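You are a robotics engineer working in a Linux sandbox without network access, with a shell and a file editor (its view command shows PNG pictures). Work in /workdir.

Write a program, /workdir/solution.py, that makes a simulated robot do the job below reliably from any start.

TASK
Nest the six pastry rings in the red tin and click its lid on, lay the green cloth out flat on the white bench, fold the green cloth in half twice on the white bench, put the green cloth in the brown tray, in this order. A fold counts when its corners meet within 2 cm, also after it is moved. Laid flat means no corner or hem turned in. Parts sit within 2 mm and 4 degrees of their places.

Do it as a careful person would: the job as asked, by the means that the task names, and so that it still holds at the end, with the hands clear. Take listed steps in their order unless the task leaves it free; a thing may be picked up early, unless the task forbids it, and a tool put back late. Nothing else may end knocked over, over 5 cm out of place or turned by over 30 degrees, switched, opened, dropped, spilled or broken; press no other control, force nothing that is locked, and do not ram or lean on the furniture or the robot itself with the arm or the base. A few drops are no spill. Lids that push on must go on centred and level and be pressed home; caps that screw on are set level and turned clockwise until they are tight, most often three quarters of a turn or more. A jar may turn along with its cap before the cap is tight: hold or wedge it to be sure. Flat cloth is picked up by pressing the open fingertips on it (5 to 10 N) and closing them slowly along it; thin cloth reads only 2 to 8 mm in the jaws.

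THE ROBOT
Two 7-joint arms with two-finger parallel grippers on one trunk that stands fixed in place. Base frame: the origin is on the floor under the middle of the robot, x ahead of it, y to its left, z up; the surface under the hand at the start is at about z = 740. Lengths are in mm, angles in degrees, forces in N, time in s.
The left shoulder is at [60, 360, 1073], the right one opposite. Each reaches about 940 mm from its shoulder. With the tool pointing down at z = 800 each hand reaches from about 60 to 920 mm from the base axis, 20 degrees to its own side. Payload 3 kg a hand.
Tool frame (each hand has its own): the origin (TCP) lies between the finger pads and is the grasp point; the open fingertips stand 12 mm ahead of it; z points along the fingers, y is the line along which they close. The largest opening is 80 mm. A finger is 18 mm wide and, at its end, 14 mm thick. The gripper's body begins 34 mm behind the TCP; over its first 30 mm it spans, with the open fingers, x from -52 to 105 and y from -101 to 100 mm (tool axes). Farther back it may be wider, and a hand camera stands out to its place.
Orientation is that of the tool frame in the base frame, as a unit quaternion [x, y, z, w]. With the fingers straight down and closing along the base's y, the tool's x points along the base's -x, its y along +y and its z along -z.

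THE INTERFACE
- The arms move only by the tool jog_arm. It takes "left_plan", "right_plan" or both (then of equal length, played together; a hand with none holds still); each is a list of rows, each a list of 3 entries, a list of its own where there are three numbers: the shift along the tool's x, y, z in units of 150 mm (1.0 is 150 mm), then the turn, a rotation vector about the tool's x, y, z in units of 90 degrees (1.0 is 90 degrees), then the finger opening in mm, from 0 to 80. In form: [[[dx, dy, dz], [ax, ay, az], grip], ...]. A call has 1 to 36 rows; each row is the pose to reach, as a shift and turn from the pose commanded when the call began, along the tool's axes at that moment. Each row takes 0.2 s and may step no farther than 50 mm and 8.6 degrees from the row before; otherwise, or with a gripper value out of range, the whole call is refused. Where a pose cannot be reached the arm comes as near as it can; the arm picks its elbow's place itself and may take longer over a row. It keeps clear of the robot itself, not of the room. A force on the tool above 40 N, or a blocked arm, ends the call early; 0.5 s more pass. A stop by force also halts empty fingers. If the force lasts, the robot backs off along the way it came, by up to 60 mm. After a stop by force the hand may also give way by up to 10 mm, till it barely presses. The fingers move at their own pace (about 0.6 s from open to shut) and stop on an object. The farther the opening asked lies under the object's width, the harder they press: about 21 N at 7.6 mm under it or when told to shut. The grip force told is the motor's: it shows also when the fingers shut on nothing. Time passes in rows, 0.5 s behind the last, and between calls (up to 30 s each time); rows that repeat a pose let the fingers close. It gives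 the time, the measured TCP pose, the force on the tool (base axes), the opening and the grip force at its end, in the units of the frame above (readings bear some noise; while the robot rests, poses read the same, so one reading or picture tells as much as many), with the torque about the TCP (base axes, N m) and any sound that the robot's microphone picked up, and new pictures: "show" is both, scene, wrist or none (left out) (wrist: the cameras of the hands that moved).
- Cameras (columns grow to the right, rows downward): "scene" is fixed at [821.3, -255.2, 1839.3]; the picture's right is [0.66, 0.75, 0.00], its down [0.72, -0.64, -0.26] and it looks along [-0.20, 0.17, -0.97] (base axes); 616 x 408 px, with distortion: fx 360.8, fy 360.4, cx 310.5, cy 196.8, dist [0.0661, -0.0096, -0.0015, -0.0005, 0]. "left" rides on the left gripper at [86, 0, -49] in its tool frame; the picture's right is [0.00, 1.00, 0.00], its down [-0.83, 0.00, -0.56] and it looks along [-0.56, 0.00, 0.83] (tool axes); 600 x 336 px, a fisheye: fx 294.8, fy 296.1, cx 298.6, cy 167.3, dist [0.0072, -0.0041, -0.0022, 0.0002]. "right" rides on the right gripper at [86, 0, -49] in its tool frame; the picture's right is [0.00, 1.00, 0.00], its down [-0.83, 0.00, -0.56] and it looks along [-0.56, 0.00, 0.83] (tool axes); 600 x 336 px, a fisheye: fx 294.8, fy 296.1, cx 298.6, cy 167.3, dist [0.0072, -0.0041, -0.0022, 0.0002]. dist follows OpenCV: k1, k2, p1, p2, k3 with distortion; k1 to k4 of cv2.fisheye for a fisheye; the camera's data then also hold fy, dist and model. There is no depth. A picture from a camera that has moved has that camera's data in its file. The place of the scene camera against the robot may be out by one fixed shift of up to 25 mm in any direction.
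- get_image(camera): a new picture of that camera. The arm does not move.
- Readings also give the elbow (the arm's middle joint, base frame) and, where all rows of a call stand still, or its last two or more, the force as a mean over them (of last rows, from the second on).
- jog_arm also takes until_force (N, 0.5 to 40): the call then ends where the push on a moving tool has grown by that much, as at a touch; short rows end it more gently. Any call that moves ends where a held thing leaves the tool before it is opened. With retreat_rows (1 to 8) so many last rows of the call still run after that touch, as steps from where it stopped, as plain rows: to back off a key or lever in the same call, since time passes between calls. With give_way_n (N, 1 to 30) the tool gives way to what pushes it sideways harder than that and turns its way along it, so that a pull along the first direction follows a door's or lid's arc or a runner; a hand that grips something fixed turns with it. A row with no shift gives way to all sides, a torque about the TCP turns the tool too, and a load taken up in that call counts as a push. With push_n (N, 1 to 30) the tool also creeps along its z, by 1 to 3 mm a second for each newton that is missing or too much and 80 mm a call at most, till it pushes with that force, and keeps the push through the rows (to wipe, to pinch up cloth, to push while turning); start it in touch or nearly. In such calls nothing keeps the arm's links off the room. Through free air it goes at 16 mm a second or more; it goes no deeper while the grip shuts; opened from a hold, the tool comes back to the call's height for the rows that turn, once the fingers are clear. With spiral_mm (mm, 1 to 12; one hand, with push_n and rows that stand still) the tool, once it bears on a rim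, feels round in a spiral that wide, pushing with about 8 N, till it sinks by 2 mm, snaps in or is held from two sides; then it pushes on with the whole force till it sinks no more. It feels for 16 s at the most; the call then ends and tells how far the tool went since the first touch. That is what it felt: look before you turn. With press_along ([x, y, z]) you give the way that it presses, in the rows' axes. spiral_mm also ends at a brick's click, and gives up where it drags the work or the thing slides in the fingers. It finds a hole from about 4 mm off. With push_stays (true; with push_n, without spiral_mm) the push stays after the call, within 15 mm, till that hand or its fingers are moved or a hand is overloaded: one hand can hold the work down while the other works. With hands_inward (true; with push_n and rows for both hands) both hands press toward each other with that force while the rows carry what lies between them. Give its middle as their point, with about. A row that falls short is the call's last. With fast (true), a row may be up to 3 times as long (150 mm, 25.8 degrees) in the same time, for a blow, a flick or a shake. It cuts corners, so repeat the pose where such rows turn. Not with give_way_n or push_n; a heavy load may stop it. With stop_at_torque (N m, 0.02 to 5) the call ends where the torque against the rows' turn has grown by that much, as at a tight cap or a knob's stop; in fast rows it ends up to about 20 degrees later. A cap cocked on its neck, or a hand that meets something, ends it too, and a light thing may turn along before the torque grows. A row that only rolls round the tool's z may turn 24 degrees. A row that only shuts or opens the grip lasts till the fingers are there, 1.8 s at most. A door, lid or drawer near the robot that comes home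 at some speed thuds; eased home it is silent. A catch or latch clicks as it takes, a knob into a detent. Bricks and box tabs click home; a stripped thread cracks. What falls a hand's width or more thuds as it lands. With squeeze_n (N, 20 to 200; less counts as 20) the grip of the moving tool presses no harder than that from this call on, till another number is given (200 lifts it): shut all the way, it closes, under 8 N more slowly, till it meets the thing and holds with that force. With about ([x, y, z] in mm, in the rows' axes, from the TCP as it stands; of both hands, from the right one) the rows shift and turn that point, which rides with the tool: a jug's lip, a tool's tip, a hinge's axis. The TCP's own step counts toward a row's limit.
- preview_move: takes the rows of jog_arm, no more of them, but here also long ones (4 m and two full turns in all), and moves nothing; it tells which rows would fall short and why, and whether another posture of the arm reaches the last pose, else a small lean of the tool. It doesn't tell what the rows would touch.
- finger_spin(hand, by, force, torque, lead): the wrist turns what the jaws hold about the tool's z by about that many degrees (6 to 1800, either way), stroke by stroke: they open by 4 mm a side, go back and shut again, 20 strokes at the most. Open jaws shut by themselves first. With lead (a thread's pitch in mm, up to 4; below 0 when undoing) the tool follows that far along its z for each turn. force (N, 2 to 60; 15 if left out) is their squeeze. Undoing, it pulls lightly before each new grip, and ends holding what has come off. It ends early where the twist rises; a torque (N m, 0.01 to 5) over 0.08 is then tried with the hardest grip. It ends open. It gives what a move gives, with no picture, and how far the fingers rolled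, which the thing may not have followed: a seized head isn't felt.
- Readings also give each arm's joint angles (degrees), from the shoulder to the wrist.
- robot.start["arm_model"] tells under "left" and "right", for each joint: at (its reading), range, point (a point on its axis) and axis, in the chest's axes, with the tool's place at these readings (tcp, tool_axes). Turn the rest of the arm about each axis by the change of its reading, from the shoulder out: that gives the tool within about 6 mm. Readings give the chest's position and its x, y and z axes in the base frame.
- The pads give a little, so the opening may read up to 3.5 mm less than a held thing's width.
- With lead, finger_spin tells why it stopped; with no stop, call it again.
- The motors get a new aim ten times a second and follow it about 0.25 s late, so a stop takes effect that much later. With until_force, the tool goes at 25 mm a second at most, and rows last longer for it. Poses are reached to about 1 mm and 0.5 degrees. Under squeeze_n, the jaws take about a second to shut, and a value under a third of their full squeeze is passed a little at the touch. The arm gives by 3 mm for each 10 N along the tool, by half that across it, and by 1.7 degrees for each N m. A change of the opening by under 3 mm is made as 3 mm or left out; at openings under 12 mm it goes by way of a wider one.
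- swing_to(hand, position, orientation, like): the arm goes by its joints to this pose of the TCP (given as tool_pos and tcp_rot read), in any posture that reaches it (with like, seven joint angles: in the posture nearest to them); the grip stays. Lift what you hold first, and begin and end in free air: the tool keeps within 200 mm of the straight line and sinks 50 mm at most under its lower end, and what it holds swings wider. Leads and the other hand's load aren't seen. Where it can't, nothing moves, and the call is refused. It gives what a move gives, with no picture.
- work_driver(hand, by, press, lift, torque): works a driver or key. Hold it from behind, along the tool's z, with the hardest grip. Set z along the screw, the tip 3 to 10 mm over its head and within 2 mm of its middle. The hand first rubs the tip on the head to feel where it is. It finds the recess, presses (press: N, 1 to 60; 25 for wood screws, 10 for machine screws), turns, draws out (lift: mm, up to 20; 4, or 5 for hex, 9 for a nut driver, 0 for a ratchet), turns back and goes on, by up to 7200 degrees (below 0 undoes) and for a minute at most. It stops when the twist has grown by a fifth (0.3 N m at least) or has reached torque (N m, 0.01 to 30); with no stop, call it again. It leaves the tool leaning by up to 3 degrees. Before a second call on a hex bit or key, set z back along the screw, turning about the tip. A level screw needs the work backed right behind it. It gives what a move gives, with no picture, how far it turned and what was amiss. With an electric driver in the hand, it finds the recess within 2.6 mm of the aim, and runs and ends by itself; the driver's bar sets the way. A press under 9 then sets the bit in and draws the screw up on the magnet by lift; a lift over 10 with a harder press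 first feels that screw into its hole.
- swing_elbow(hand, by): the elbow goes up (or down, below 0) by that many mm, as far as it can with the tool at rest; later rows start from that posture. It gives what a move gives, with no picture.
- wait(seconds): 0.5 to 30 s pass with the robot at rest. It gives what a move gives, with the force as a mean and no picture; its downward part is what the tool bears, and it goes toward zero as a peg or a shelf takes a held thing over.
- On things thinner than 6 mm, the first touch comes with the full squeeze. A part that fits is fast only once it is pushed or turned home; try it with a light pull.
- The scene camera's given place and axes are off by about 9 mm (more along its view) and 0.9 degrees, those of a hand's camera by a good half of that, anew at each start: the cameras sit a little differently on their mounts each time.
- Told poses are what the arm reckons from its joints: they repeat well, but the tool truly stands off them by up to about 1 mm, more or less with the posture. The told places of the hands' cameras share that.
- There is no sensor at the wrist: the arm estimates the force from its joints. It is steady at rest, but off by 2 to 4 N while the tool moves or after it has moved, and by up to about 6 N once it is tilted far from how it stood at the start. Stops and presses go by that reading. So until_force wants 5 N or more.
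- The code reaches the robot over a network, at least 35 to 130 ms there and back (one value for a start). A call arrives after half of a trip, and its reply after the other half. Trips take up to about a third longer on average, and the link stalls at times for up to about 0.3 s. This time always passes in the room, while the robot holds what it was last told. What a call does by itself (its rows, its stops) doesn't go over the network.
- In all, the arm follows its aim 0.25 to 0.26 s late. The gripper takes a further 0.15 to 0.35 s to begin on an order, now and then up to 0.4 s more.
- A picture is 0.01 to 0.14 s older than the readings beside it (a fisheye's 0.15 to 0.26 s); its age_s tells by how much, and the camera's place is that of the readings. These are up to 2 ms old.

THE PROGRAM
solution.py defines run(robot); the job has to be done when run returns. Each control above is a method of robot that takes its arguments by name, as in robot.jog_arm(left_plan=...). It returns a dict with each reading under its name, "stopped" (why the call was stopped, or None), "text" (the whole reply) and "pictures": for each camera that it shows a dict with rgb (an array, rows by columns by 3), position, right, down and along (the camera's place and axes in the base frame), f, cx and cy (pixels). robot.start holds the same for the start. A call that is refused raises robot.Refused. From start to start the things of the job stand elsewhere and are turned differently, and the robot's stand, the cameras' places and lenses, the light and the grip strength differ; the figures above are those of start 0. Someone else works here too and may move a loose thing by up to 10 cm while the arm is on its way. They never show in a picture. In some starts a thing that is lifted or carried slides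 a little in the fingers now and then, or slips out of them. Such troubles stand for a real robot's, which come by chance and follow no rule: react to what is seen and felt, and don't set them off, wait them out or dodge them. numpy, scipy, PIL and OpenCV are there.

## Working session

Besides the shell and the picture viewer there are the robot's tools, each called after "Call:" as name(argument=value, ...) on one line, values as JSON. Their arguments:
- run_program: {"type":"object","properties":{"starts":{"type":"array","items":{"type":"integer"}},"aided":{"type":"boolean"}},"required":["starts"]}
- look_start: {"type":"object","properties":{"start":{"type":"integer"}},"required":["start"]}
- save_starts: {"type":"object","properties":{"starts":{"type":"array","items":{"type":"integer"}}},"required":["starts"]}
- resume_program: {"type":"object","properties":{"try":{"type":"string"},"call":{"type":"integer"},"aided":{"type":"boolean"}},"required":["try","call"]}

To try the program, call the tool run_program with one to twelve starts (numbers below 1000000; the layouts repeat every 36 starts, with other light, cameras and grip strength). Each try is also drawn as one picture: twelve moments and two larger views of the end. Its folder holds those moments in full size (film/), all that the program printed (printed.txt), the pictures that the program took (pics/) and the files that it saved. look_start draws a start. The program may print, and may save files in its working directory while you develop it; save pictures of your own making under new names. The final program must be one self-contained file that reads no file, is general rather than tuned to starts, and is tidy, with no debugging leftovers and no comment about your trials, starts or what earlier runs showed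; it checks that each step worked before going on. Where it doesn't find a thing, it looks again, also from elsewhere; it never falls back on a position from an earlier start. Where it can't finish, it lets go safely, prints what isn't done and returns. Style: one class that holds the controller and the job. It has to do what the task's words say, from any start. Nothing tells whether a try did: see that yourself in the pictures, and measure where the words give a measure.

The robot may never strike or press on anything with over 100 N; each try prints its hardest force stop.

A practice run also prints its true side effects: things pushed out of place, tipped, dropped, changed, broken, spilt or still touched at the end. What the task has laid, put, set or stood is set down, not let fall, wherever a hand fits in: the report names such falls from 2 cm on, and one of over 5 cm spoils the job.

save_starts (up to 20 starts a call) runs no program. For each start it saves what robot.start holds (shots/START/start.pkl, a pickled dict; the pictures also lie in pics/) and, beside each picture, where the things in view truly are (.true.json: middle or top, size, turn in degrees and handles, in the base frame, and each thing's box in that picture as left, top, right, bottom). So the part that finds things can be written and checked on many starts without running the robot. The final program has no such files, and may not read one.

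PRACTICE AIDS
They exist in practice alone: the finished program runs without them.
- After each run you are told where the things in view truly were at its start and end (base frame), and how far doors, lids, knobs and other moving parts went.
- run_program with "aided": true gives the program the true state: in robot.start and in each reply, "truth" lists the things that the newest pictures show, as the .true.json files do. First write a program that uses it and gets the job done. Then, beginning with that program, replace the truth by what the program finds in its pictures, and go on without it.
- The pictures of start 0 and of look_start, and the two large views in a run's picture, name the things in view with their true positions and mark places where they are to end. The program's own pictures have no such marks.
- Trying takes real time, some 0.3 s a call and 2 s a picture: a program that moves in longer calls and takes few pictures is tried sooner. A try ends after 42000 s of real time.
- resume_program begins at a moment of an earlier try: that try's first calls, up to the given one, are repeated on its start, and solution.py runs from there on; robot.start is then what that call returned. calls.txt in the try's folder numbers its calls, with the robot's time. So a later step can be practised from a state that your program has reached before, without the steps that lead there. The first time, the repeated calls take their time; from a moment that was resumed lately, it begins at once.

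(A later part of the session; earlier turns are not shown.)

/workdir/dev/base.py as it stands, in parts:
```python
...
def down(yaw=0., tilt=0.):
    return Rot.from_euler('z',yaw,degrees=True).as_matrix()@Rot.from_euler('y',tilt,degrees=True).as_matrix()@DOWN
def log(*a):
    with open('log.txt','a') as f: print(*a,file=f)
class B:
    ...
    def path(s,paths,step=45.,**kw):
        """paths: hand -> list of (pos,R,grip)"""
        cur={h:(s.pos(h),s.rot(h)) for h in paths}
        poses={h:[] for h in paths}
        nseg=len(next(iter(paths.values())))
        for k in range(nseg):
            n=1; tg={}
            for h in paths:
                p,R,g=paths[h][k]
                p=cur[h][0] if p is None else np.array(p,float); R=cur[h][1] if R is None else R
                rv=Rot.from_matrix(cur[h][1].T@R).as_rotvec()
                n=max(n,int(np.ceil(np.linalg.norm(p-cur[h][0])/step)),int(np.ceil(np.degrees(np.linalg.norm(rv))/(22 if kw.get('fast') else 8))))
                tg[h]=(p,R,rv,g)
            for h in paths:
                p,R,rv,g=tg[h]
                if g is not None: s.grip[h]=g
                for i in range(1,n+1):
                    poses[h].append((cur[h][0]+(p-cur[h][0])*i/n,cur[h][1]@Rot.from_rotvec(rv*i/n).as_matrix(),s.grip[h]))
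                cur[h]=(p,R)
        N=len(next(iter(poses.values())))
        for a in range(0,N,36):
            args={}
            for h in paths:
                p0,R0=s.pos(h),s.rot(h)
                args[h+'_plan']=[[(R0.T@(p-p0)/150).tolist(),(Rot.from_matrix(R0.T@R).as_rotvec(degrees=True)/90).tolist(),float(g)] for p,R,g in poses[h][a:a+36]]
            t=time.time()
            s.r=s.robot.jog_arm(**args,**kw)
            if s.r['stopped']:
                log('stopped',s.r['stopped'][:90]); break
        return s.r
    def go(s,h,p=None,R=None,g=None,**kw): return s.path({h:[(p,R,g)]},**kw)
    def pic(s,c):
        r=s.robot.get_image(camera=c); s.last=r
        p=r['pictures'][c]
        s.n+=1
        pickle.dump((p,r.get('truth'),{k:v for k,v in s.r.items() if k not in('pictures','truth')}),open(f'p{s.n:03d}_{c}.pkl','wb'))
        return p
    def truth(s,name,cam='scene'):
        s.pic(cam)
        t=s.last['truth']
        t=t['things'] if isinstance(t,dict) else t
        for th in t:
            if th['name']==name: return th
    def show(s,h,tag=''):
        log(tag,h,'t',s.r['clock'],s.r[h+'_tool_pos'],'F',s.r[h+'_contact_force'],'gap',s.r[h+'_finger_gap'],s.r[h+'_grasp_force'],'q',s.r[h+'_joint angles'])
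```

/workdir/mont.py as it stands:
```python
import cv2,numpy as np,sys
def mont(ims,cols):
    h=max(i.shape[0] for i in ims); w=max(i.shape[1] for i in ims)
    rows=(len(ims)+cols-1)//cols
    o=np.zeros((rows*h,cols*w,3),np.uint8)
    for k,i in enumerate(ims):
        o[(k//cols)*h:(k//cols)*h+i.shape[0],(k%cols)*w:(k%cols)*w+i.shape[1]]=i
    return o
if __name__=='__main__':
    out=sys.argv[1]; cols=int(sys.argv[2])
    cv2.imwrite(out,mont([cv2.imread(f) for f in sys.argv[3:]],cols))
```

Call:
run_program(starts=[1,3,5,6,10,15,17,24], aided=true)

```text
start 1: the program ran to its end; ended at 102 s after 116 calls; force stops 0; side effects: none; picture: runs/005_start1/film.png
truly, at the start (base frame, mm): red tin middle [543.0, 410.0, 750.0], turned 8.0 degrees; purple pastry ring middle [760.0, 409.0, 755.0], turned 100.0 degrees; green pastry ring middle [421.0, 362.0, 755.0], turned 22.0 degrees; yellow pastry ring middle [361.0, 105.0, 755.0], turned 134.0 degrees; orange pastry ring middle [459.0, 464.0, 755.0], turned -160.0 degrees; pink pastry ring middle [665.0, 227.0, 755.0], turned -110.0 degrees; teal pastry ring middle [630.0, 283.0, 755.0], turned -17.0 degrees; red tin lid middle [593.0, 184.0, 764.0], turned 89.0 degrees; green cloth middle [646.0, -40.0, 761.0], its own corners [[577.0, 75.0, 741.0], [681.0, 11.0, 741.0], [690.0, -53.0, 761.0], [586.0, -133.0, 741.0]], 22% lying open; white bench top [660.0, -10.0, 740.0], turned -90.0 degrees; shift tray top [520.0, -410.0, 744.0], turned -90.0 degrees; brown tray middle [520.0, -410.0, 755.0], turned -90.0 degrees
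truly, at the end (base frame, mm): red tin middle [543.0, 411.0, 750.0], turned 8.0 degrees; red tin lid middle [543.0, 411.0, 774.0], turned 89.0 degrees; green cloth middle [646.0, -40.0, 761.0], its own corners [[577.0, 75.0, 741.0], [681.0, 11.0, 741.0], [690.0, -53.0, 761.0], [586.0, -133.0, 741.0]], 22% lying open; white bench top [660.0, -10.0, 740.0], turned -90.0 degrees; shift tray top [520.0, -410.0, 744.0], turned -90.0 degrees; brown tray middle [520.0, -410.0, 755.0], turned -90.0 degrees

start 3: the program ran to its end; ended at 113 s after 116 calls; force stops 0; side effects: none; picture: runs/005_start3/film.png
truly, at the start (base frame, mm): red tin middle [410.0, 461.0, 750.0], turned -104.0 degrees; purple pastry ring middle [531.0, 240.0, 755.0], turned -14.0 degrees; green pastry ring middle [449.0, 291.0, 755.0], turned -79.0 degrees; yellow pastry ring middle [682.0, 118.0, 755.0], turned 57.0 degrees; orange pastry ring middle [556.0, 416.0, 755.0], turned -167.0 degrees; pink pastry ring middle [541.0, 111.0, 755.0], turned -13.0 degrees; teal pastry ring middle [413.0, 180.0, 755.0], turned -114.0 degrees; red tin lid middle [680.0, 442.0, 764.0], turned -102.0 degrees; green cloth middle [624.0, -99.0, 760.0], its own corners [[585.0, 38.0, 741.0], [671.0, -35.0, 741.0], [664.0, -166.0, 780.0], [544.0, -212.0, 741.0]], 30% lying open; white bench top [660.0, -60.0, 740.0], turned -90.0 degrees; shift tray top [520.0, -460.0, 744.0], turned -90.0 degrees
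truly, at the end (base frame, mm): red tin middle [411.0, 462.0, 750.0], turned -105.0 degrees; red tin lid middle [411.0, 462.0, 774.0], turned -103.0 degrees; green cloth middle [624.0, -99.0, 760.0], its own corners [[585.0, 38.0, 741.0], [671.0, -35.0, 741.0], [664.0, -166.0, 780.0], [544.0, -212.0, 741.0]], 30% lying open; white bench top [660.0, -60.0, 740.0], turned -90.0 degrees; shift tray top [520.0, -460.0, 744.0], turned -90.0 degrees

start 5: the program ran to its end; ended at 114 s after 116 calls; force stops 0; side effects: none; picture: runs/005_start5/film.png
truly, at the start (base frame, mm): red tin middle [686.0, 162.0, 750.0], turned -125.0 degrees; purple pastry ring middle [553.0, 509.0, 755.0], turned -86.0 degrees; green pastry ring middle [464.0, 144.0, 755.0], turned -155.0 degrees; yellow pastry ring middle [595.0, 280.0, 755.0], turned -42.0 degrees; orange pastry ring middle [669.0, 356.0, 755.0], turned 99.0 degrees; pink pastry ring middle [409.0, 461.0, 755.0], turned 69.0 degrees; teal pastry ring middle [597.0, 408.0, 755.0], turned 66.0 degrees; red tin lid middle [521.0, 382.0, 764.0], turned -179.0 degrees; green cloth middle [550.0, -39.0, 758.0], its own corners [[471.0, 78.0, 741.0], [584.0, 30.0, 741.0], [589.0, -35.0, 779.0], [497.0, -157.0, 754.0]], 26% lying open; white bench top [660.0, -10.0, 740.0], turned -90.0 degrees; shift tray top [520.0, -410.0, 744.0], turned -90.0 degrees; brown tray middle [520.0, -410.0, 755.0], turned -90.0 degrees
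truly, at the end (base frame, mm): red tin middle [688.0, 162.0, 750.0], turned -124.0 degrees; red tin lid middle [688.0, 162.0, 774.0], turned -179.0 degrees; green cloth middle [550.0, -39.0, 758.0], its own corners [[471.0, 78.0, 741.0], [584.0, 30.0, 741.0], [589.0, -35.0, 779.0], [497.0, -157.0, 754.0]], 26% lying open; white bench top [660.0, -10.0, 740.0], turned -90.0 degrees; shift tray top [520.0, -410.0, 744.0], turned -90.0 degrees; brown tray middle [520.0, -410.0, 755.0], turned -90.0 degrees

start 6: the program ran to its end; ended at 107 s after 116 calls; force stops 1, the hardest at 41 N; side effects: none; picture: runs/005_start6/film.png
truly, at the start (base frame, mm): red tin middle [672.0, 134.0, 750.0], turned -134.0 degrees; purple pastry ring middle [611.0, 544.0, 755.0], turned -5.0 degrees; green pastry ring middle [472.0, 236.0, 755.0], turned -32.0 degrees; yellow pastry ring middle [631.0, 272.0, 755.0], turned 177.0 degrees; orange pastry ring middle [777.0, 387.0, 755.0], turned -29.0 degrees; pink pastry ring middle [488.0, 307.0, 755.0], turned 127.0 degrees; teal pastry ring middle [574.0, 192.0, 755.0], turned 37.0 degrees; red tin lid middle [449.0, 451.0, 764.0], turned 127.0 degrees; green cloth middle [611.0, -49.0, 761.0], its own corners [[536.0, 66.0, 741.0], [646.0, 12.0, 741.0], [668.0, -41.0, 770.0], [602.0, -147.0, 772.0]], 21% lying open; white bench top [710.0, -10.0, 740.0], turned -90.0 degrees; shift tray top [570.0, -410.0, 744.0], turned -90.0 degrees; brown tray middle [570.0, -410.0, 755.0], turned -90.0 degrees
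truly, at the end (base frame, mm): red tin middle [673.0, 133.0, 750.0], turned -134.0 degrees; pink pastry ring middle [487.0, 307.0, 755.0], turned 124.0 degrees; red tin lid middle [673.0, 133.0, 774.0], turned 131.0 degrees; green cloth middle [611.0, -49.0, 761.0], its own corners [[536.0, 66.0, 741.0], [646.0, 12.0, 741.0], [668.0, -41.0, 770.0], [602.0, -147.0, 772.0]], 21% lying open; white bench top [710.0, -10.0, 740.0], turned -90.0 degrees; shift tray top [570.0, -410.0, 744.0], turned -90.0 degrees; brown tray middle [570.0, -410.0, 755.0], turned -90.0 degrees

start 10: the program ran to its end; ended at 109 s after 116 calls; force stops 0; side effects: none; picture: runs/005_start10/film.png
truly, at the start (base frame, mm): red tin middle [551.0, 470.0, 750.0], turned -122.0 degrees; purple pastry ring middle [628.0, 270.0, 755.0], turned -3.0 degrees; green pastry ring middle [460.0, 323.0, 755.0], turned -12.0 degrees; yellow pastry ring middle [695.0, 429.0, 755.0], turned -149.0 degrees; orange pastry ring middle [437.0, 407.0, 755.0], turned 13.0 degrees; pink pastry ring middle [432.0, 206.0, 755.0], turned -92.0 degrees; teal pastry ring middle [380.0, 103.0, 755.0], turned -109.0 degrees; red tin lid middle [745.0, 139.0, 764.0], turned 72.0 degrees; green cloth middle [676.0, -127.0, 759.0], its own corners [[654.0, 5.0, 741.0], [734.0, -82.0, 741.0], [723.0, -146.0, 759.0], [554.0, -208.0, 743.0]], 24% lying open; white bench top [710.0, -60.0, 740.0], turned -90.0 degrees; shift tray top [570.0, -460.0, 744.0], turned -90.0 degrees
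truly, at the end (base frame, mm): red tin middle [551.0, 470.0, 750.0], turned -122.0 degrees; red tin lid middle [551.0, 470.0, 774.0], turned 73.0 degrees; green cloth middle [676.0, -127.0, 759.0], its own corners [[654.0, 5.0, 741.0], [734.0, -82.0, 741.0], [723.0, -146.0, 759.0], [554.0, -208.0, 743.0]], 24% lying open; white bench top [710.0, -60.0, 740.0], turned -90.0 degrees; shift tray top [570.0, -460.0, 744.0], turned -90.0 degrees

start 15: the program ran to its end; ended at 106 s after 116 calls; force stops 0; side effects: none; picture: runs/005_start15/film.png
truly, at the start (base frame, mm): red tin middle [717.0, 61.0, 750.0], turned 152.0 degrees; purple pastry ring middle [536.0, 80.0, 755.0], turned -14.0 degrees; green pastry ring middle [472.0, 219.0, 755.0], turned -96.0 degrees; yellow pastry ring middle [711.0, 278.0, 755.0], turned 52.0 degrees; orange pastry ring middle [563.0, 301.0, 755.0], turned -107.0 degrees; pink pastry ring middle [423.0, -26.0, 755.0], turned -73.0 degrees; teal pastry ring middle [396.0, 114.0, 755.0], turned -160.0 degrees; red tin lid middle [426.0, 412.0, 764.0], turned 113.0 degrees; green cloth middle [608.0, -130.0, 759.0], its own corners [[577.0, 5.0, 741.0], [658.0, -74.0, 741.0], [642.0, -168.0, 766.0], [517.0, -236.0, 741.0]], 25% lying open; white bench top [660.0, -110.0, 740.0], turned -90.0 degrees; shift tray top [520.0, -510.0, 744.0], turned -90.0 degrees; brown tray middle [520.0, -510.0, 755.0], turned -90.0 degrees
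truly, at the end (base frame, mm): red tin middle [718.0, 60.0, 750.0], turned 152.0 degrees; red tin lid middle [718.0, 60.0, 774.0], turned 111.0 degrees; green cloth middle [608.0, -130.0, 759.0], its own corners [[577.0, 5.0, 741.0], [658.0, -74.0, 741.0], [642.0, -168.0, 766.0], [517.0, -236.0, 741.0]], 25% lying open; white bench top [660.0, -110.0, 740.0], turned -90.0 degrees; shift tray top [520.0, -510.0, 744.0], turned -90.0 degrees; brown tray middle [520.0, -510.0, 755.0], turned -90.0 degrees

start 17: the program ran to its end; ended at 105 s after 116 calls; force stops 0; side effects: none; picture: runs/005_start17/film.png
truly, at the start (base frame, mm): red tin middle [662.0, 167.0, 750.0], turned 34.0 degrees; purple pastry ring middle [465.0, 347.0, 755.0], turned 125.0 degrees; green pastry ring middle [414.0, 252.0, 755.0], turned -157.0 degrees; yellow pastry ring middle [532.0, 232.0, 755.0], turned -66.0 degrees; orange pastry ring middle [385.0, 436.0, 755.0], turned -105.0 degrees; pink pastry ring middle [367.0, 183.0, 755.0], turned -168.0 degrees; teal pastry ring middle [654.0, 372.0, 755.0], turned 36.0 degrees; red tin lid middle [815.0, 284.0, 764.0], turned 55.0 degrees; green cloth middle [546.0, -71.0, 763.0], its own corners [[466.0, 26.0, 741.0], [587.0, -7.0, 741.0], [623.0, -44.0, 758.0], [479.0, -134.0, 741.0]], 22% lying open; white bench top [660.0, -10.0, 740.0], turned -90.0 degrees; shift tray top [520.0, -410.0, 744.0], turned -90.0 degrees; brown tray middle [520.0, -410.0, 755.0], turned -90.0 degrees
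truly, at the end (base frame, mm): red tin middle [664.0, 167.0, 750.0], turned 33.0 degrees; red tin lid middle [664.0, 167.0, 774.0], turned 55.0 degrees; green cloth middle [546.0, -71.0, 763.0], its own corners [[466.0, 26.0, 741.0], [587.0, -7.0, 741.0], [623.0, -44.0, 758.0], [479.0, -134.0, 741.0]], 22% lying open; white bench top [660.0, -10.0, 740.0], turned -90.0 degrees; shift tray top [520.0, -410.0, 744.0], turned -90.0 degrees; brown tray middle [520.0, -410.0, 755.0], turned -90.0 degrees

start 24: the program ran to its end; ended at 107 s after 116 calls; force stops 0; side effects: none; picture: runs/005_start24/film.png
truly, at the start (base frame, mm): red tin middle [705.0, 387.0, 750.0], turned 61.0 degrees; purple pastry ring middle [441.0, 263.0, 755.0], turned 55.0 degrees; green pastry ring middle [772.0, 179.0, 755.0], turned 164.0 degrees; yellow pastry ring middle [529.0, 190.0, 755.0], turned 125.0 degrees; orange pastry ring middle [397.0, 180.0, 755.0], turned -8.0 degrees; pink pastry ring middle [577.0, 449.0, 755.0], turned -113.0 degrees; teal pastry ring middle [434.0, 384.0, 755.0], turned -71.0 degrees; red tin lid middle [496.0, 87.0, 764.0], turned -87.0 degrees; green cloth middle [661.0, -130.0, 759.0], its own corners [[602.0, -9.0, 741.0], [709.0, -49.0, 741.0], [708.0, -155.0, 766.0], [608.0, -265.0, 741.0]], 27% lying open; white bench top [710.0, -60.0, 740.0], turned -90.0 degrees; shift tray top [570.0, -460.0, 744.0], turned -90.0 degrees; brown tray middle [570.0, -460.0, 755.0], turned -90.0 degrees
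truly, at the end (base frame, mm): red tin middle [706.0, 387.0, 750.0], turned 61.0 degrees; red tin lid middle [706.0, 387.0, 774.0], turned -87.0 degrees; green cloth middle [661.0, -130.0, 759.0], its own corners [[602.0, -9.0, 741.0], [709.0, -49.0, 741.0], [708.0, -155.0, 766.0], [608.0, -265.0, 741.0]], 27% lying open; white bench top [710.0, -60.0, 740.0], turned -90.0 degrees; shift tray top [570.0, -460.0, 744.0], turned -90.0 degrees; brown tray middle [570.0, -460.0, 755.0], turned -90.0 degrees
```

```bash
cd /workdir; cut -c1-150 runs/005_start5/log.txt | head -30; tail -qn1 runs/005*/log.txt
```

```text
teal left t 17.9 [596.8, 408.6, 773.5] F [-1.3, -0.1, 0.3] gap 22.3 20.2 q [-4.3, 30.1, -0.7, 127.6, 0.9, 22.6, -5.7]
stopped stopped in row 1 (left hand): the force on the tool changed by as much as was asked; the c
down left t 23.5 [686.0, 162.0, 777.3] F [-0.4, -0.5, 1.9] gap 22.3 20.4 q [15.5, 43.2, 2.2, 101.0, -2.7, 35.7, 18.9]
pink left t 33.9 [408.1, 461.7, 772.6] F [-1.6, -1.2, 1.5] gap 29.4 20.7 q [-12.4, 15.3, -1.7, 160.2, 9.3, 4.5, -23.2]
stopped stopped in row 1 (left hand): the force on the tool changed by as much as was asked; the c
down left t 40.5 [685.8, 162.5, 776.6] F [-0.6, -1.8, 3.0] gap 29.4 20.8 q [16.0, 43.2, 1.6, 101.0, -1.7, 35.8, 18.7]
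orange left t 48.8 [668.2, 357.6, 772.3] F [-0.1, -1.4, 1.9] gap 35.9 21.0 q [0.4, 37.8, -0.2, 112.3, 0.5, 30.2, -0.6]
stopped stopped in row 1 (left hand): the force on the tool changed by as much as was asked; the c
down left t 54.5 [685.9, 163.1, 776.4] F [-0.1, -0.8, 2.2] gap 35.9 20.4 q [16.0, 43.3, 1.5, 100.9, -2.0, 35.8, 18.7]
yellow left t 61.2 [595.2, 280.1, 773.7] F [-1.2, -2.0, 1.3] gap 43.3 20.0 q [7.9, 30.3, 0.5, 127.3, -0.8, 22.4, 8.9]
stopped stopped in row 1 (left hand): the force on the tool changed by as much as was asked; the c
down left t 66.5 [686.2, 161.9, 777.3] F [-0.8, -1.7, 1.8] gap 43.3 20.0 q [15.9, 43.3, 1.8, 100.7, -1.9, 36.1, 18.7]
green left t 74.2 [464.3, 144.9, 772.9] F [-0.6, -2.1, 0.9] gap 50.2 19.8 q [24.4, 22.7, 2.8, 143.6, -4.5, 13.6, 31.4]
stopped stopped in row 1 (left hand): the force on the tool changed by as much as was asked; the c
down left t 80.5 [686.1, 161.9, 776.9] F [-0.3, -0.8, 2.9] gap 50.2 20.6 q [15.8, 43.3, 1.8, 100.9, -2.2, 35.9, 18.9]
purple left t 88.6 [553.1, 509.2, 773.1] F [-1.0, -0.2, -0.1] gap 57.1 20.5 q [-13.7, 27.9, -2.6, 132.5, 3.7, 19.8, -19.2]
stopped stopped in row 1 (left hand): the force on the tool changed by as much as was asked; the c
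down left t 95.1 [686.3, 162.3, 777.2] F [-1.2, -1.3, 2.9] gap 57.1 20.1 q [15.7, 43.3, 1.9, 100.7, -2.3, 36.2, 18.9]
lid left t 102.5 [520.2, 382.6, 786.9] F [-1.0, -0.4, 0.9] gap 21.0 41.9 q [-1.2, 20.4, -1.3, 143.4, 1.4, 16.4, -3.9]
stopped stopped in row 1 (left hand): the force on the tool changed by as much as was asked; the c
down left t 108.3 [686.1, 162.1, 797.0] F [-1.5, -0.9, 2.2] gap 21.0 42.1 q [15.3, 40.8, 2.4, 101.8, -2.6, 37.2, 19.2]
press left t 111.0 [687.3, 161.5, 793.4] F [-9.2, 1.3, 25.7] gap 20.8 41.8 q [15.5, 41.4, 2.2, 101.6, -2.8, 36.4, 19.4]
clock: 111.0
left_tool_pos: [687.3, 161.5, 793.4]
left_tcp_rot: [0.0, 1.0, 0.0, 0.007]
left_contact_force: [-9.2, 1.3, 25.7]
left_mean force: [-8.66, 1.44, 23.36]
left_torque: [0.23, 0.01, 0.27]
left_finger_gap: 20.8
left_grasp_force: 41.8
184.82975792884827
203.22599124908447
194.7345244884491
189.22494196891785
201.9253442287445
201.46916604042053
204.361079454422
196.26194596290588
```

```bash
cd /workdir; cut -c1-170 runs/005_start6/log.txt | head -8; grep -h "sound\|click" runs/005*/log.txt; ls runs/005_start5/pics | grep left.png | tr '\n' ' '; cat > pk.py <<'E'
import pickle,sys,cv2,numpy as np,glob
from mont import mont
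d=sys.argv[1]; cols=int(sys.argv[2]); sc=float(sys.argv[3])
ims=[]
for n in sys.argv[4:]:
    dd=d
    if ':' in n: dd,n=n.split(':'); dd=glob.glob(f'runs/*{dd}')[-1]
    f=glob.glob(f'{dd}/p{int(n):03d}_*.pkl')[0]
    im=cv2.cvtColor(pickle.load(open(f,'rb'))[0]['rgb'],cv2.COLOR_RGB2BGR)
    im=cv2.resize(im,None,fx=sc,fy=sc,interpolation=cv2.INTER_CUBIC if sc>1 else cv2.INTER_AREA)
    cv2.putText(im,n,(3,14),0,.5,(0,255,255),1); ims.append(im)
cv2.imwrite('view/a.png',mont(ims,cols))
E
python3 pk.py runs/005_start5 3 1 6 8 9 10 12 41 43 44 45 47 48 50 51 53 54
```

```text
teal left t 17.3 [573.7, 192.0, 773.3] F [2.7, 1.2, 2.8] gap 22.2 18.9 q [13.1, 30.3, 4.3, 127.6, -5.1, 21.9, 22.2]
stopped stopped in row 1 (left hand): the force on the tool changed by as much as was asked; the c
down left t 22.1 [671.4, 133.9, 777.0] F [3.3, -0.8, 2.2] gap 22.2 16.1 q [15.8, 42.8, 4.7, 101.8, -4.9, 35.8, 23.6]
stopped stopped in row 2 (left hand): the force on the tool passed its limit at 41 N (the readings
pink left t 31.4 [487.5, 308.1, 781.3] F [2.6, -0.2, 2.2] gap 28.8 16.5 q [3.8, 18.8, 2.4, 148.6, -3.2, 13.2, 9.2]
stopped stopped in row 2 (left hand): the held thing left the tool; the commanded pose is now the 
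stopped stopped in row 1 (left hand): the force on the tool changed by as much as was asked; the c
down left t 36.4 [671.8, 133.6, 786.1] F [1.8, 0.3, 2.2] gap 0.0 19.6 q [16.4, 41.6, 4.1, 102.5, -4.8, 36.0, 23.3]
000_left.png 002_left.png 004_left.png 007_left.png 009_left.png 012_left.png 014_left.png 016_left.png 018_left.png 021_left.png 023_left.png 025_left.png 029_left.png 031_left.png 034_left.png 036_left.png 038_left.png 041_left.png 043_left.png 047_left.png 049_left.png 051_left.png 054_left.png 056_left.png 058_left.png 061_left.png 064_left.png 066_left.png 069_left.png 071_left.png 073_left.png 075_left.png 078_left.png 081_left.png 083_left.png 086_left.png 088_left.png 090_left.png 093_left.png 095_left.png 098_left.png 101_left.png 103_left.png 105_left.png 108_left.png 110_left.png 112_left.png 116_left.png 118_left.png 120_left.png 122_left.png 125_left.png 127_left.png 130_left.png 135_left.png 
```

View /workdir/view/a.png

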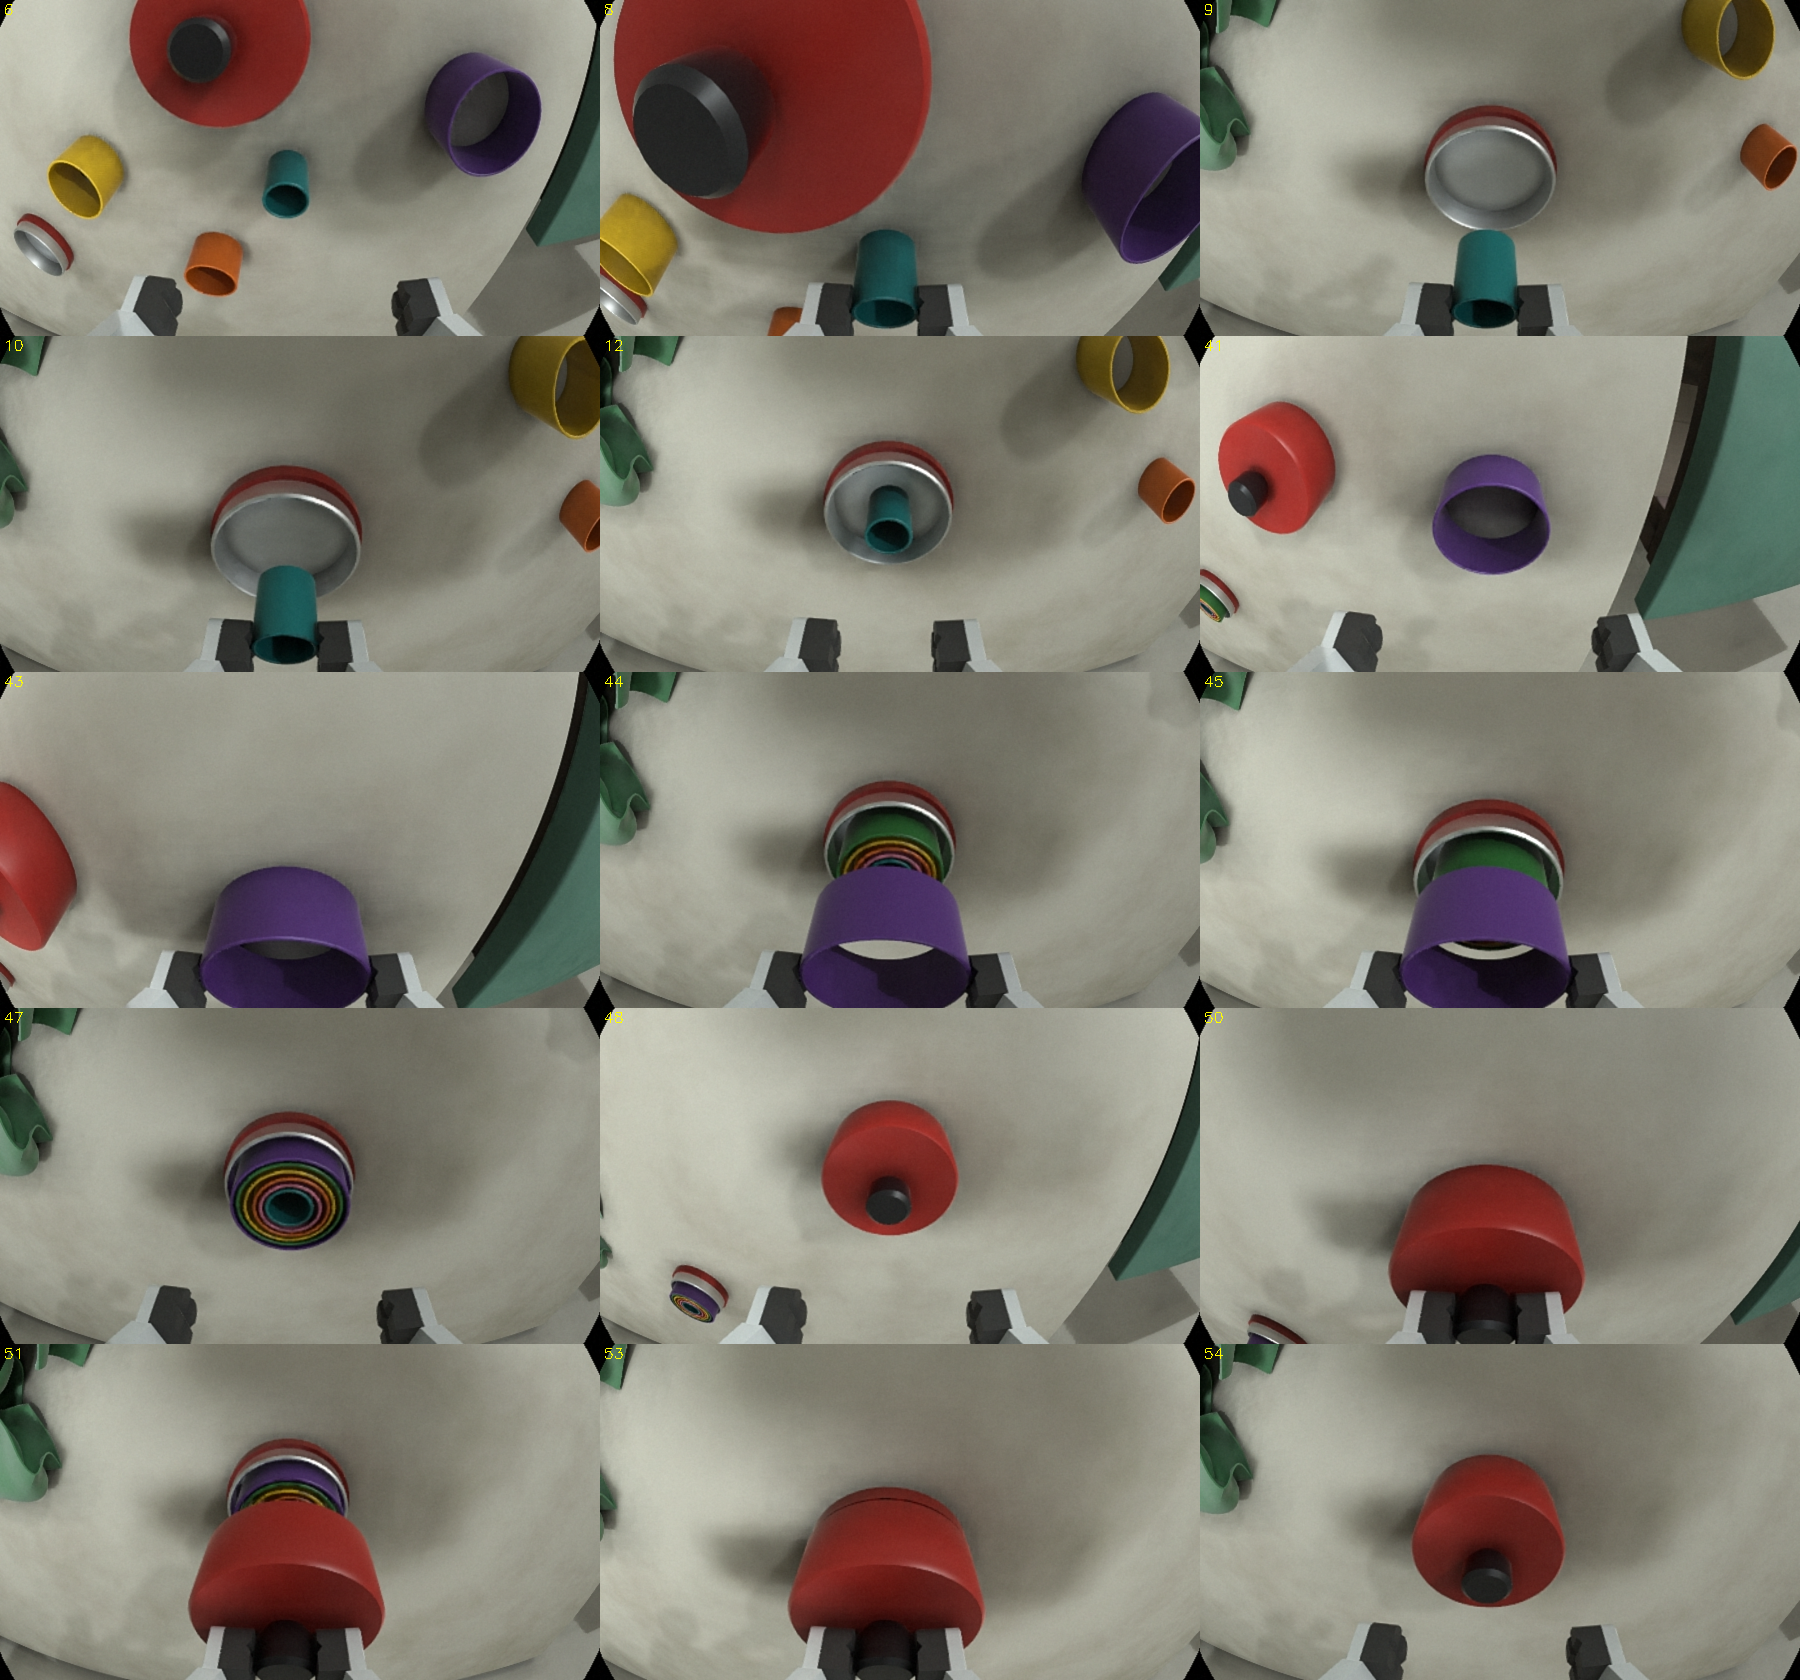

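```bash
cd /workdir; python3 pk.py runs/005_start6 2 1 13 14; python3 - <<'E'
import pickle,glob
for s in (5,1):
  for f in sorted(glob.glob(f'/workdir/runs/005_start{s}/p05*.pkl')):
    p,t,r=pickle.load(open(f,'rb')); print(f[-13:],[l for l in r['text'].split('\n') if not l.startswith(('left','right','chest','clock'))], r['left_tool_pos'], [k for k in r if not k.startswith(('left','right','chest'))])
E
tail -32 runs/005_start1/log.txt | grep -v "^right\|^left_\|chest" | cut -c1-200; tail -3 runs/005_start5/calls.txt
```

```text
p050_left.pkl [] [520.2, 382.6, 786.9] ['stopped', 'text', 'clock']
p051_left.pkl [] [687.1, 162.7, 850.2] ['stopped', 'text', 'clock']
p052_left.pkl [] [686.9, 161.9, 825.5] ['stopped', 'text', 'clock']
p053_left.pkl ["stopped in row 1 (left hand): the force on the tool changed by as much as was asked; the commanded pose now lies on the row's line, as far along as the tool got"] [686.1, 162.1, 797.0] ['stopped', 'text', 'clock', 'stopped in row 1 (left hand)']
p054_left.pkl [] [684.9, 162.5, 836.4] ['stopped', 'text', 'clock']
p050_left.pkl [] [592.6, 184.0, 786.5] ['stopped', 'text', 'clock']
p051_left.pkl [] [543.0, 409.0, 850.7] ['stopped', 'text', 'clock']
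p052_left.pkl [] [543.3, 409.6, 825.3] ['stopped', 'text', 'clock']
p053_left.pkl ["stopped in row 1 (left hand): the force on the tool changed by as much as was asked; the commanded pose now lies on the row's line, as far along as the tool got"] [542.9, 410.7, 796.6] ['stopped', 'text', 'clock', 'stopped in row 1 (left hand)']
p054_left.pkl [] [542.7, 410.3, 837.6] ['stopped', 'text', 'clock']
down left t 71.1 [542.1, 409.7, 777.7] F [-0.6, -0.5, 2.4] gap 50.3 17.0 q [-8.6, 24.3, 2.3, 138.5, -2.5, 17.4, -4.3]
purple left t 77.8 [760.7, 408.6, 773.3] F [-0.7, -0.8, 0.8] gap 56.6 17.2 q [-5.6, 50.4, 1.9, 87.7, -2.6, 41.7, -1.9]
stopped stopped in row 1 (left hand): the force on the tool changed by as much as was asked; the c
down left t 84.4 [542.2, 409.5, 777.5] F [-0.4, -0.6, 1.5] gap 56.6 17.4 q [-8.2, 24.3, 1.9, 138.7, -2.1, 16.9, -4.5]
lid left t 91.1 [592.6, 184.0, 786.5] F [0.2, -0.3, 1.6] gap 20.9 36.2 q [11.5, 30.7, 6.2, 123.6, -6.5, 25.9, 22.5]
stopped stopped in row 1 (left hand): the force on the tool changed by as much as was asked; the c
down left t 96.2 [542.9, 410.7, 796.6] F [-0.3, -0.4, 1.5] gap 20.9 36.0 q [-7.8, 21.2, 1.5, 139.4, -1.0, 19.3, -5.3]
press left t 98.8 [544.0, 410.3, 794.9] F [-6.3, -0.9, 26.9] gap 20.9 35.8 q [-7.6, 21.6, 1.4, 139.2, -1.1, 18.6, -5.1]
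clock: 98.8
left joints allow a turn about the tool's z of: [250.0, -170.0]
heard: snap
184.82975792884827
114 113.1 s jog_arm
115 114.3 s jog_arm
116 114.4 s get_image
```

View /workdir/view/a.png

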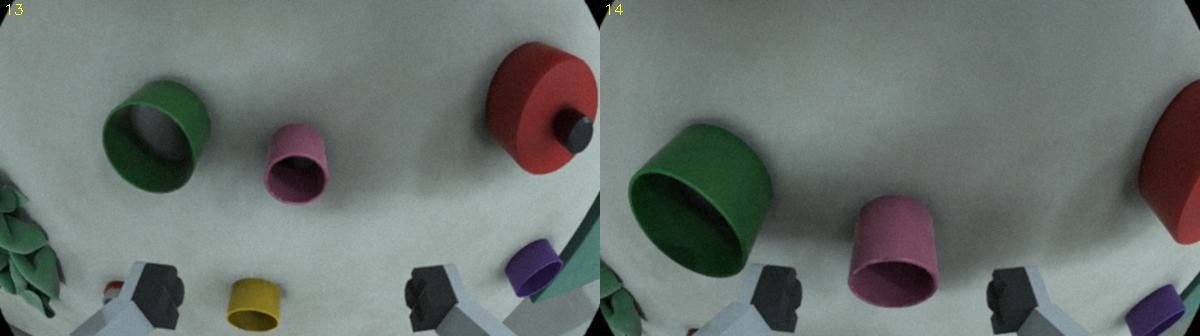

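```bash
cd /workdir
cat > dev/cl.py <<'E'
class C(B):
    def cloth(s,tag=''):
        c=s.truth('green cloth')
        log(tag,'pic',s.n,'t',s.r['clock'],'own',[[int(v) for v in p] for p in c['own_corners']],'open',c['lies_open'],'top',c['top_z'],{k:v for k,v in c.items() if k not in('name','centre','corners','own_corners','lies_open','top_z')})
        return np.array(c['own_corners'])
    def pinch(s,spec,w=36,push=7,zt=748):
        """spec: hand->(xy,R)"""
        s.path({h:[([p[0],p[1],830],R,w)] for h,(p,R) in spec.items()})
        for h,(p,R) in spec.items():
            s.go(h,[p[0],p[1],768],R)
            s.go(h,[p[0],p[1],zt],R,until_force=6)
            s.path({h:[(None,None,g) for g in (w*2/3,w/3,0,0)]},push_n=push); s.show(h,'pinched')
    def view(s,h,p,yaw=0,z=1020):
        s.go(h,[p[0]+22,p[1],z],down(yaw,34),80); s.pic(h)
E
cat > dev/e3.py <<'E'
def run(robot):
    b=C(robot); L,R='left','right'
    b.go(L,[550,350,1050])
    o=b.cloth('start')
    b.pinch({R:(o[3][:2]+[10,10],down(0))})
    b.path({R:[([550,-100,1290],down(0),None)]}); o=b.cloth('hang')
    b.path({R:[([550,100,1290],None,None),([550,60,1220],None,None),([550,-250,900],None,None)]},step=35); o=b.cloth('line')
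    b.view(L,[550,120]); 
    d=np.array([550,-250])-o[1][:2]; d/=np.linalg.norm(d)
    b.go(L,[o[1][0],o[1][1],850],down(0)); b.pic(L)
    b.pinch({L:(o[1][:2]+d*20,down(0))}); b.pic(L)
    b.path({L:[([550,140,1100],None,None),([550,170,1100],None,None)],R:[([550,-260,1100],None,None),([550,-270,1100],None,None)]}); b.pic(L); b.pic(R); o=b.cloth('diag')
    b.go(L,[550,250,1100],until_force=6); b.show(L); b.show(R); b.pic(L); o=b.cloth('diag')
E
cat dev/base.py dev/cl.py dev/e3.py > solution.py
```

```text
(no output)
```

Call:
resume_program(try="005_start10", call=116, aided=true)

```text
start 10: the program ran to its end; ended at 142 s after 26 calls; force stops 0; side effects: dough cloth is still touched; picture: runs/006_start10/film.png
truly, at the start (base frame, mm): red tin middle [551.0, 470.0, 750.0], turned -122.0 degrees; purple pastry ring middle [628.0, 270.0, 755.0], turned -3.0 degrees; green pastry ring middle [460.0, 323.0, 755.0], turned -12.0 degrees; yellow pastry ring middle [695.0, 429.0, 755.0], turned -149.0 degrees; orange pastry ring middle [437.0, 407.0, 755.0], turned 13.0 degrees; pink pastry ring middle [432.0, 206.0, 755.0], turned -92.0 degrees; teal pastry ring middle [380.0, 103.0, 755.0], turned -109.0 degrees; red tin lid middle [745.0, 139.0, 764.0], turned 72.0 degrees; green cloth middle [676.0, -127.0, 759.0], its own corners [[654.0, 5.0, 741.0], [734.0, -82.0, 741.0], [723.0, -146.0, 759.0], [554.0, -208.0, 743.0]], 24% lying open; white bench top [710.0, -60.0, 740.0], turned -90.0 degrees; shift tray top [570.0, -460.0, 744.0], turned -90.0 degrees
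truly, at the end (base frame, mm): red tin middle [551.0, 470.0, 750.0], turned -122.0 degrees; red tin lid middle [551.0, 470.0, 774.0], turned 73.0 degrees; green cloth middle [571.0, -184.0, 836.0], its own corners [[554.0, -8.0, 751.0], [557.0, -38.0, 748.0], [585.0, -317.0, 760.0], [545.0, -280.0, 1078.0]], 21% lying open; white bench top [710.0, -60.0, 740.0], turned -90.0 degrees; shift tray top [570.0, -460.0, 744.0], turned -90.0 degrees; brown tray middle [570.0, -460.0, 755.0], turned -90.0 degrees
```

```bash
cd /workdir; d=$(ls -d runs/*|tail -1); echo $d; cut -c1-200 $d/log.txt; python3 pk.py $d 3 1 2 3 4 5 6 7 8 9 11
```

```text
runs/006_start10
start pic 1 t 110.9 own [[654, 5, 741], [734, -82, 741], [723, -146, 759], [554, -208, 743]] open 0.24 top 817.0 {}
stopped stopped in row 1 (right hand): the force on the tool changed by as much as was asked; the 
pinched right t 117.5 [564.5, -198.2, 753.9] F [0.7, -0.4, 6.8] gap 1.5 42.6 q [15.6, 32.2, 1.8, 128.7, -3.7, 19.0, 20.6]
hang pic 2 t 120.8 own [[483, -128, 834], [648, -87, 741], [543, -161, 950], [544, -107, 1266]] open 0.11 top 1287.0 {}
line pic 3 t 123.0 own [[478, 117, 835], [625, 73, 741], [520, 44, 952], [544, 95, 1265]] open 0.11 top 1288.0 {}
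stopped stopped in row 1 (left hand): the force on the tool changed by as much as was asked; the c
pinched left t 134.2 [620.5, 53.2, 752.6] F [-3.8, 1.0, 7.0] gap 0.0 29.7 q [159.7, -67.2, -123.8, 99.1, -68.6, 55.3, 65.0]
diag pic 9 t 137.5 own [[554, -8, 751], [557, -38, 748], [591, -308, 760], [545, -280, 1078]] open 0.21 top 1099.0 {}
 left t 141.4 [549.9, 249.2, 1100.7] F [0.1, 1.2, -2.3] gap 0.0 29.4 q [102.1, -48.6, -71.2, 121.0, -45.7, 82.3, 46.9]
 right t 141.4 [550.6, -270.7, 1100.1] F [-0.2, 1.2, 3.1] gap 0.9 43.3 q [12.6, -9.5, -2.2, 125.0, -0.3, 64.7, 10.6]
diag pic 11 t 141.4 own [[554, -8, 751], [557, -38, 748], [585, -317, 760], [545, -280, 1078]] open 0.21 top 1099.0 {}
```

View /workdir/view/a.png

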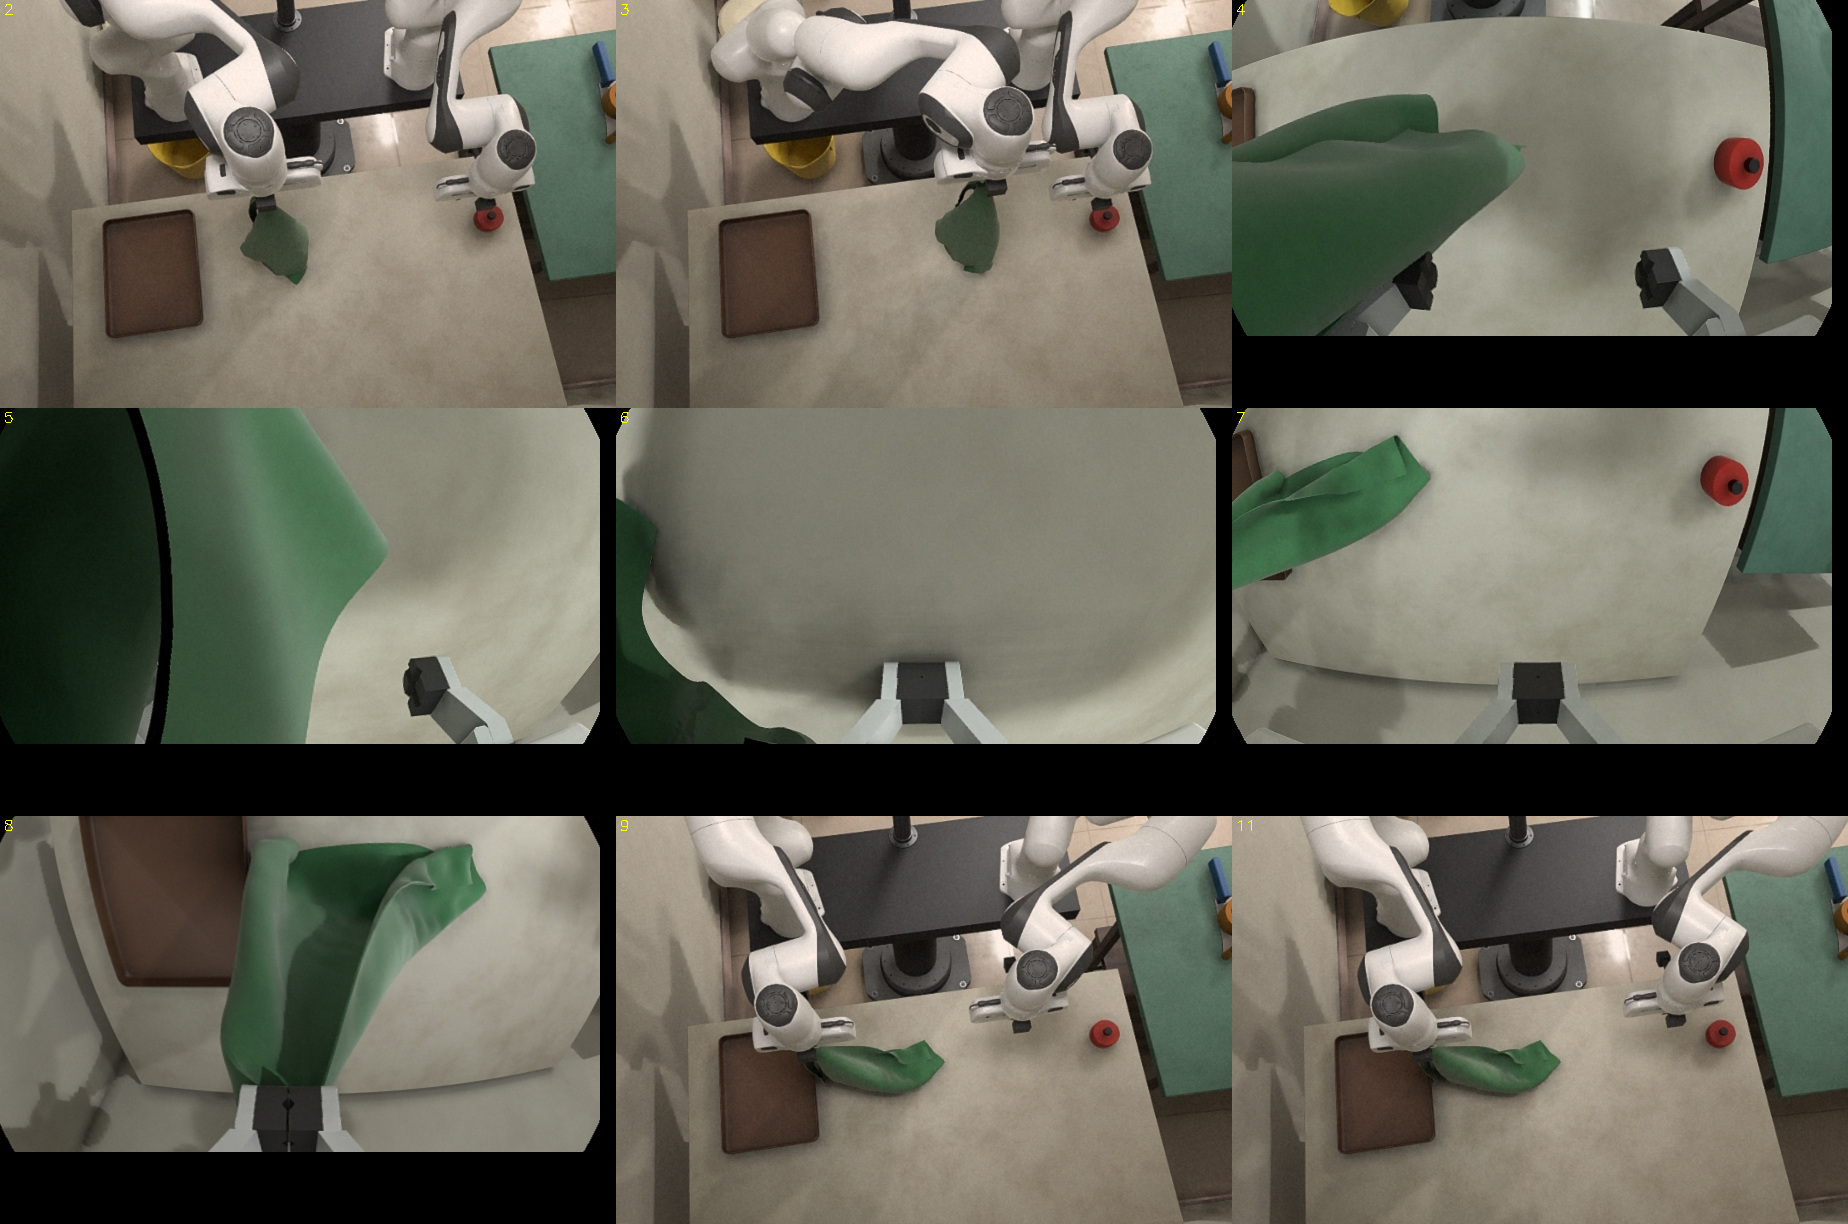

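```bash
cd /workdir; python3 - <<'E'
s=open('/workdir/dev/base.py').read()
s=s.replace("""            if s.r['stopped']:
                log('stopped',s.r['stopped'][:90]); break""","""            for l in s.r['text'].split('\\n'):
                if not l.startswith(('left_','right_','chest','clock','left joints allow','right joints allow')) and 'as much as was asked' not in l: log('  !',s.r['clock'],l[:260])
            if s.r['stopped']: break""")
open('/workdir/dev/base.py','w').write(s)
E
cat > dev/e3.py <<'E'
def run(robot):
    b=C(robot); L,R='left','right'
    b.go(L,[450,550,1050])
    o=b.cloth('start')
    b.pinch({R:(o[3][:2]+[10,10],down(0))})
    b.path({R:[([550,-100,1330],down(0),None)]}); o=b.cloth('hang')
    b.path({R:[([550,100,1330],None,None),([550,60,1260],None,None),([550,-330,860],None,None)]},step=35); o=b.cloth('line')
    b.view(L,[550,150]); 
    d=np.array([550,-330])-o[1][:2]; d/=np.linalg.norm(d)
    b.go(L,[o[1][0],o[1][1],850],down(0)); b.pic(L)
    b.pinch({L:(o[1][:2]+d*20,down(0))}); b.pic(L)
    b.path({L:[([550,170,1100],None,None),([550,190,1100],None,None)],R:[([550,-260,1100],None,None),([550,-270,1100],None,None)]}); b.pic(L); b.pic(R); o=b.cloth('diag')
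    b.go(L,[550,300,1100],until_force=6); b.show(L); b.show(R); b.pic(L); o=b.cloth('diag')
E
cat dev/base.py dev/cl.py dev/e3.py > solution.py
```

```text
(no output)
```

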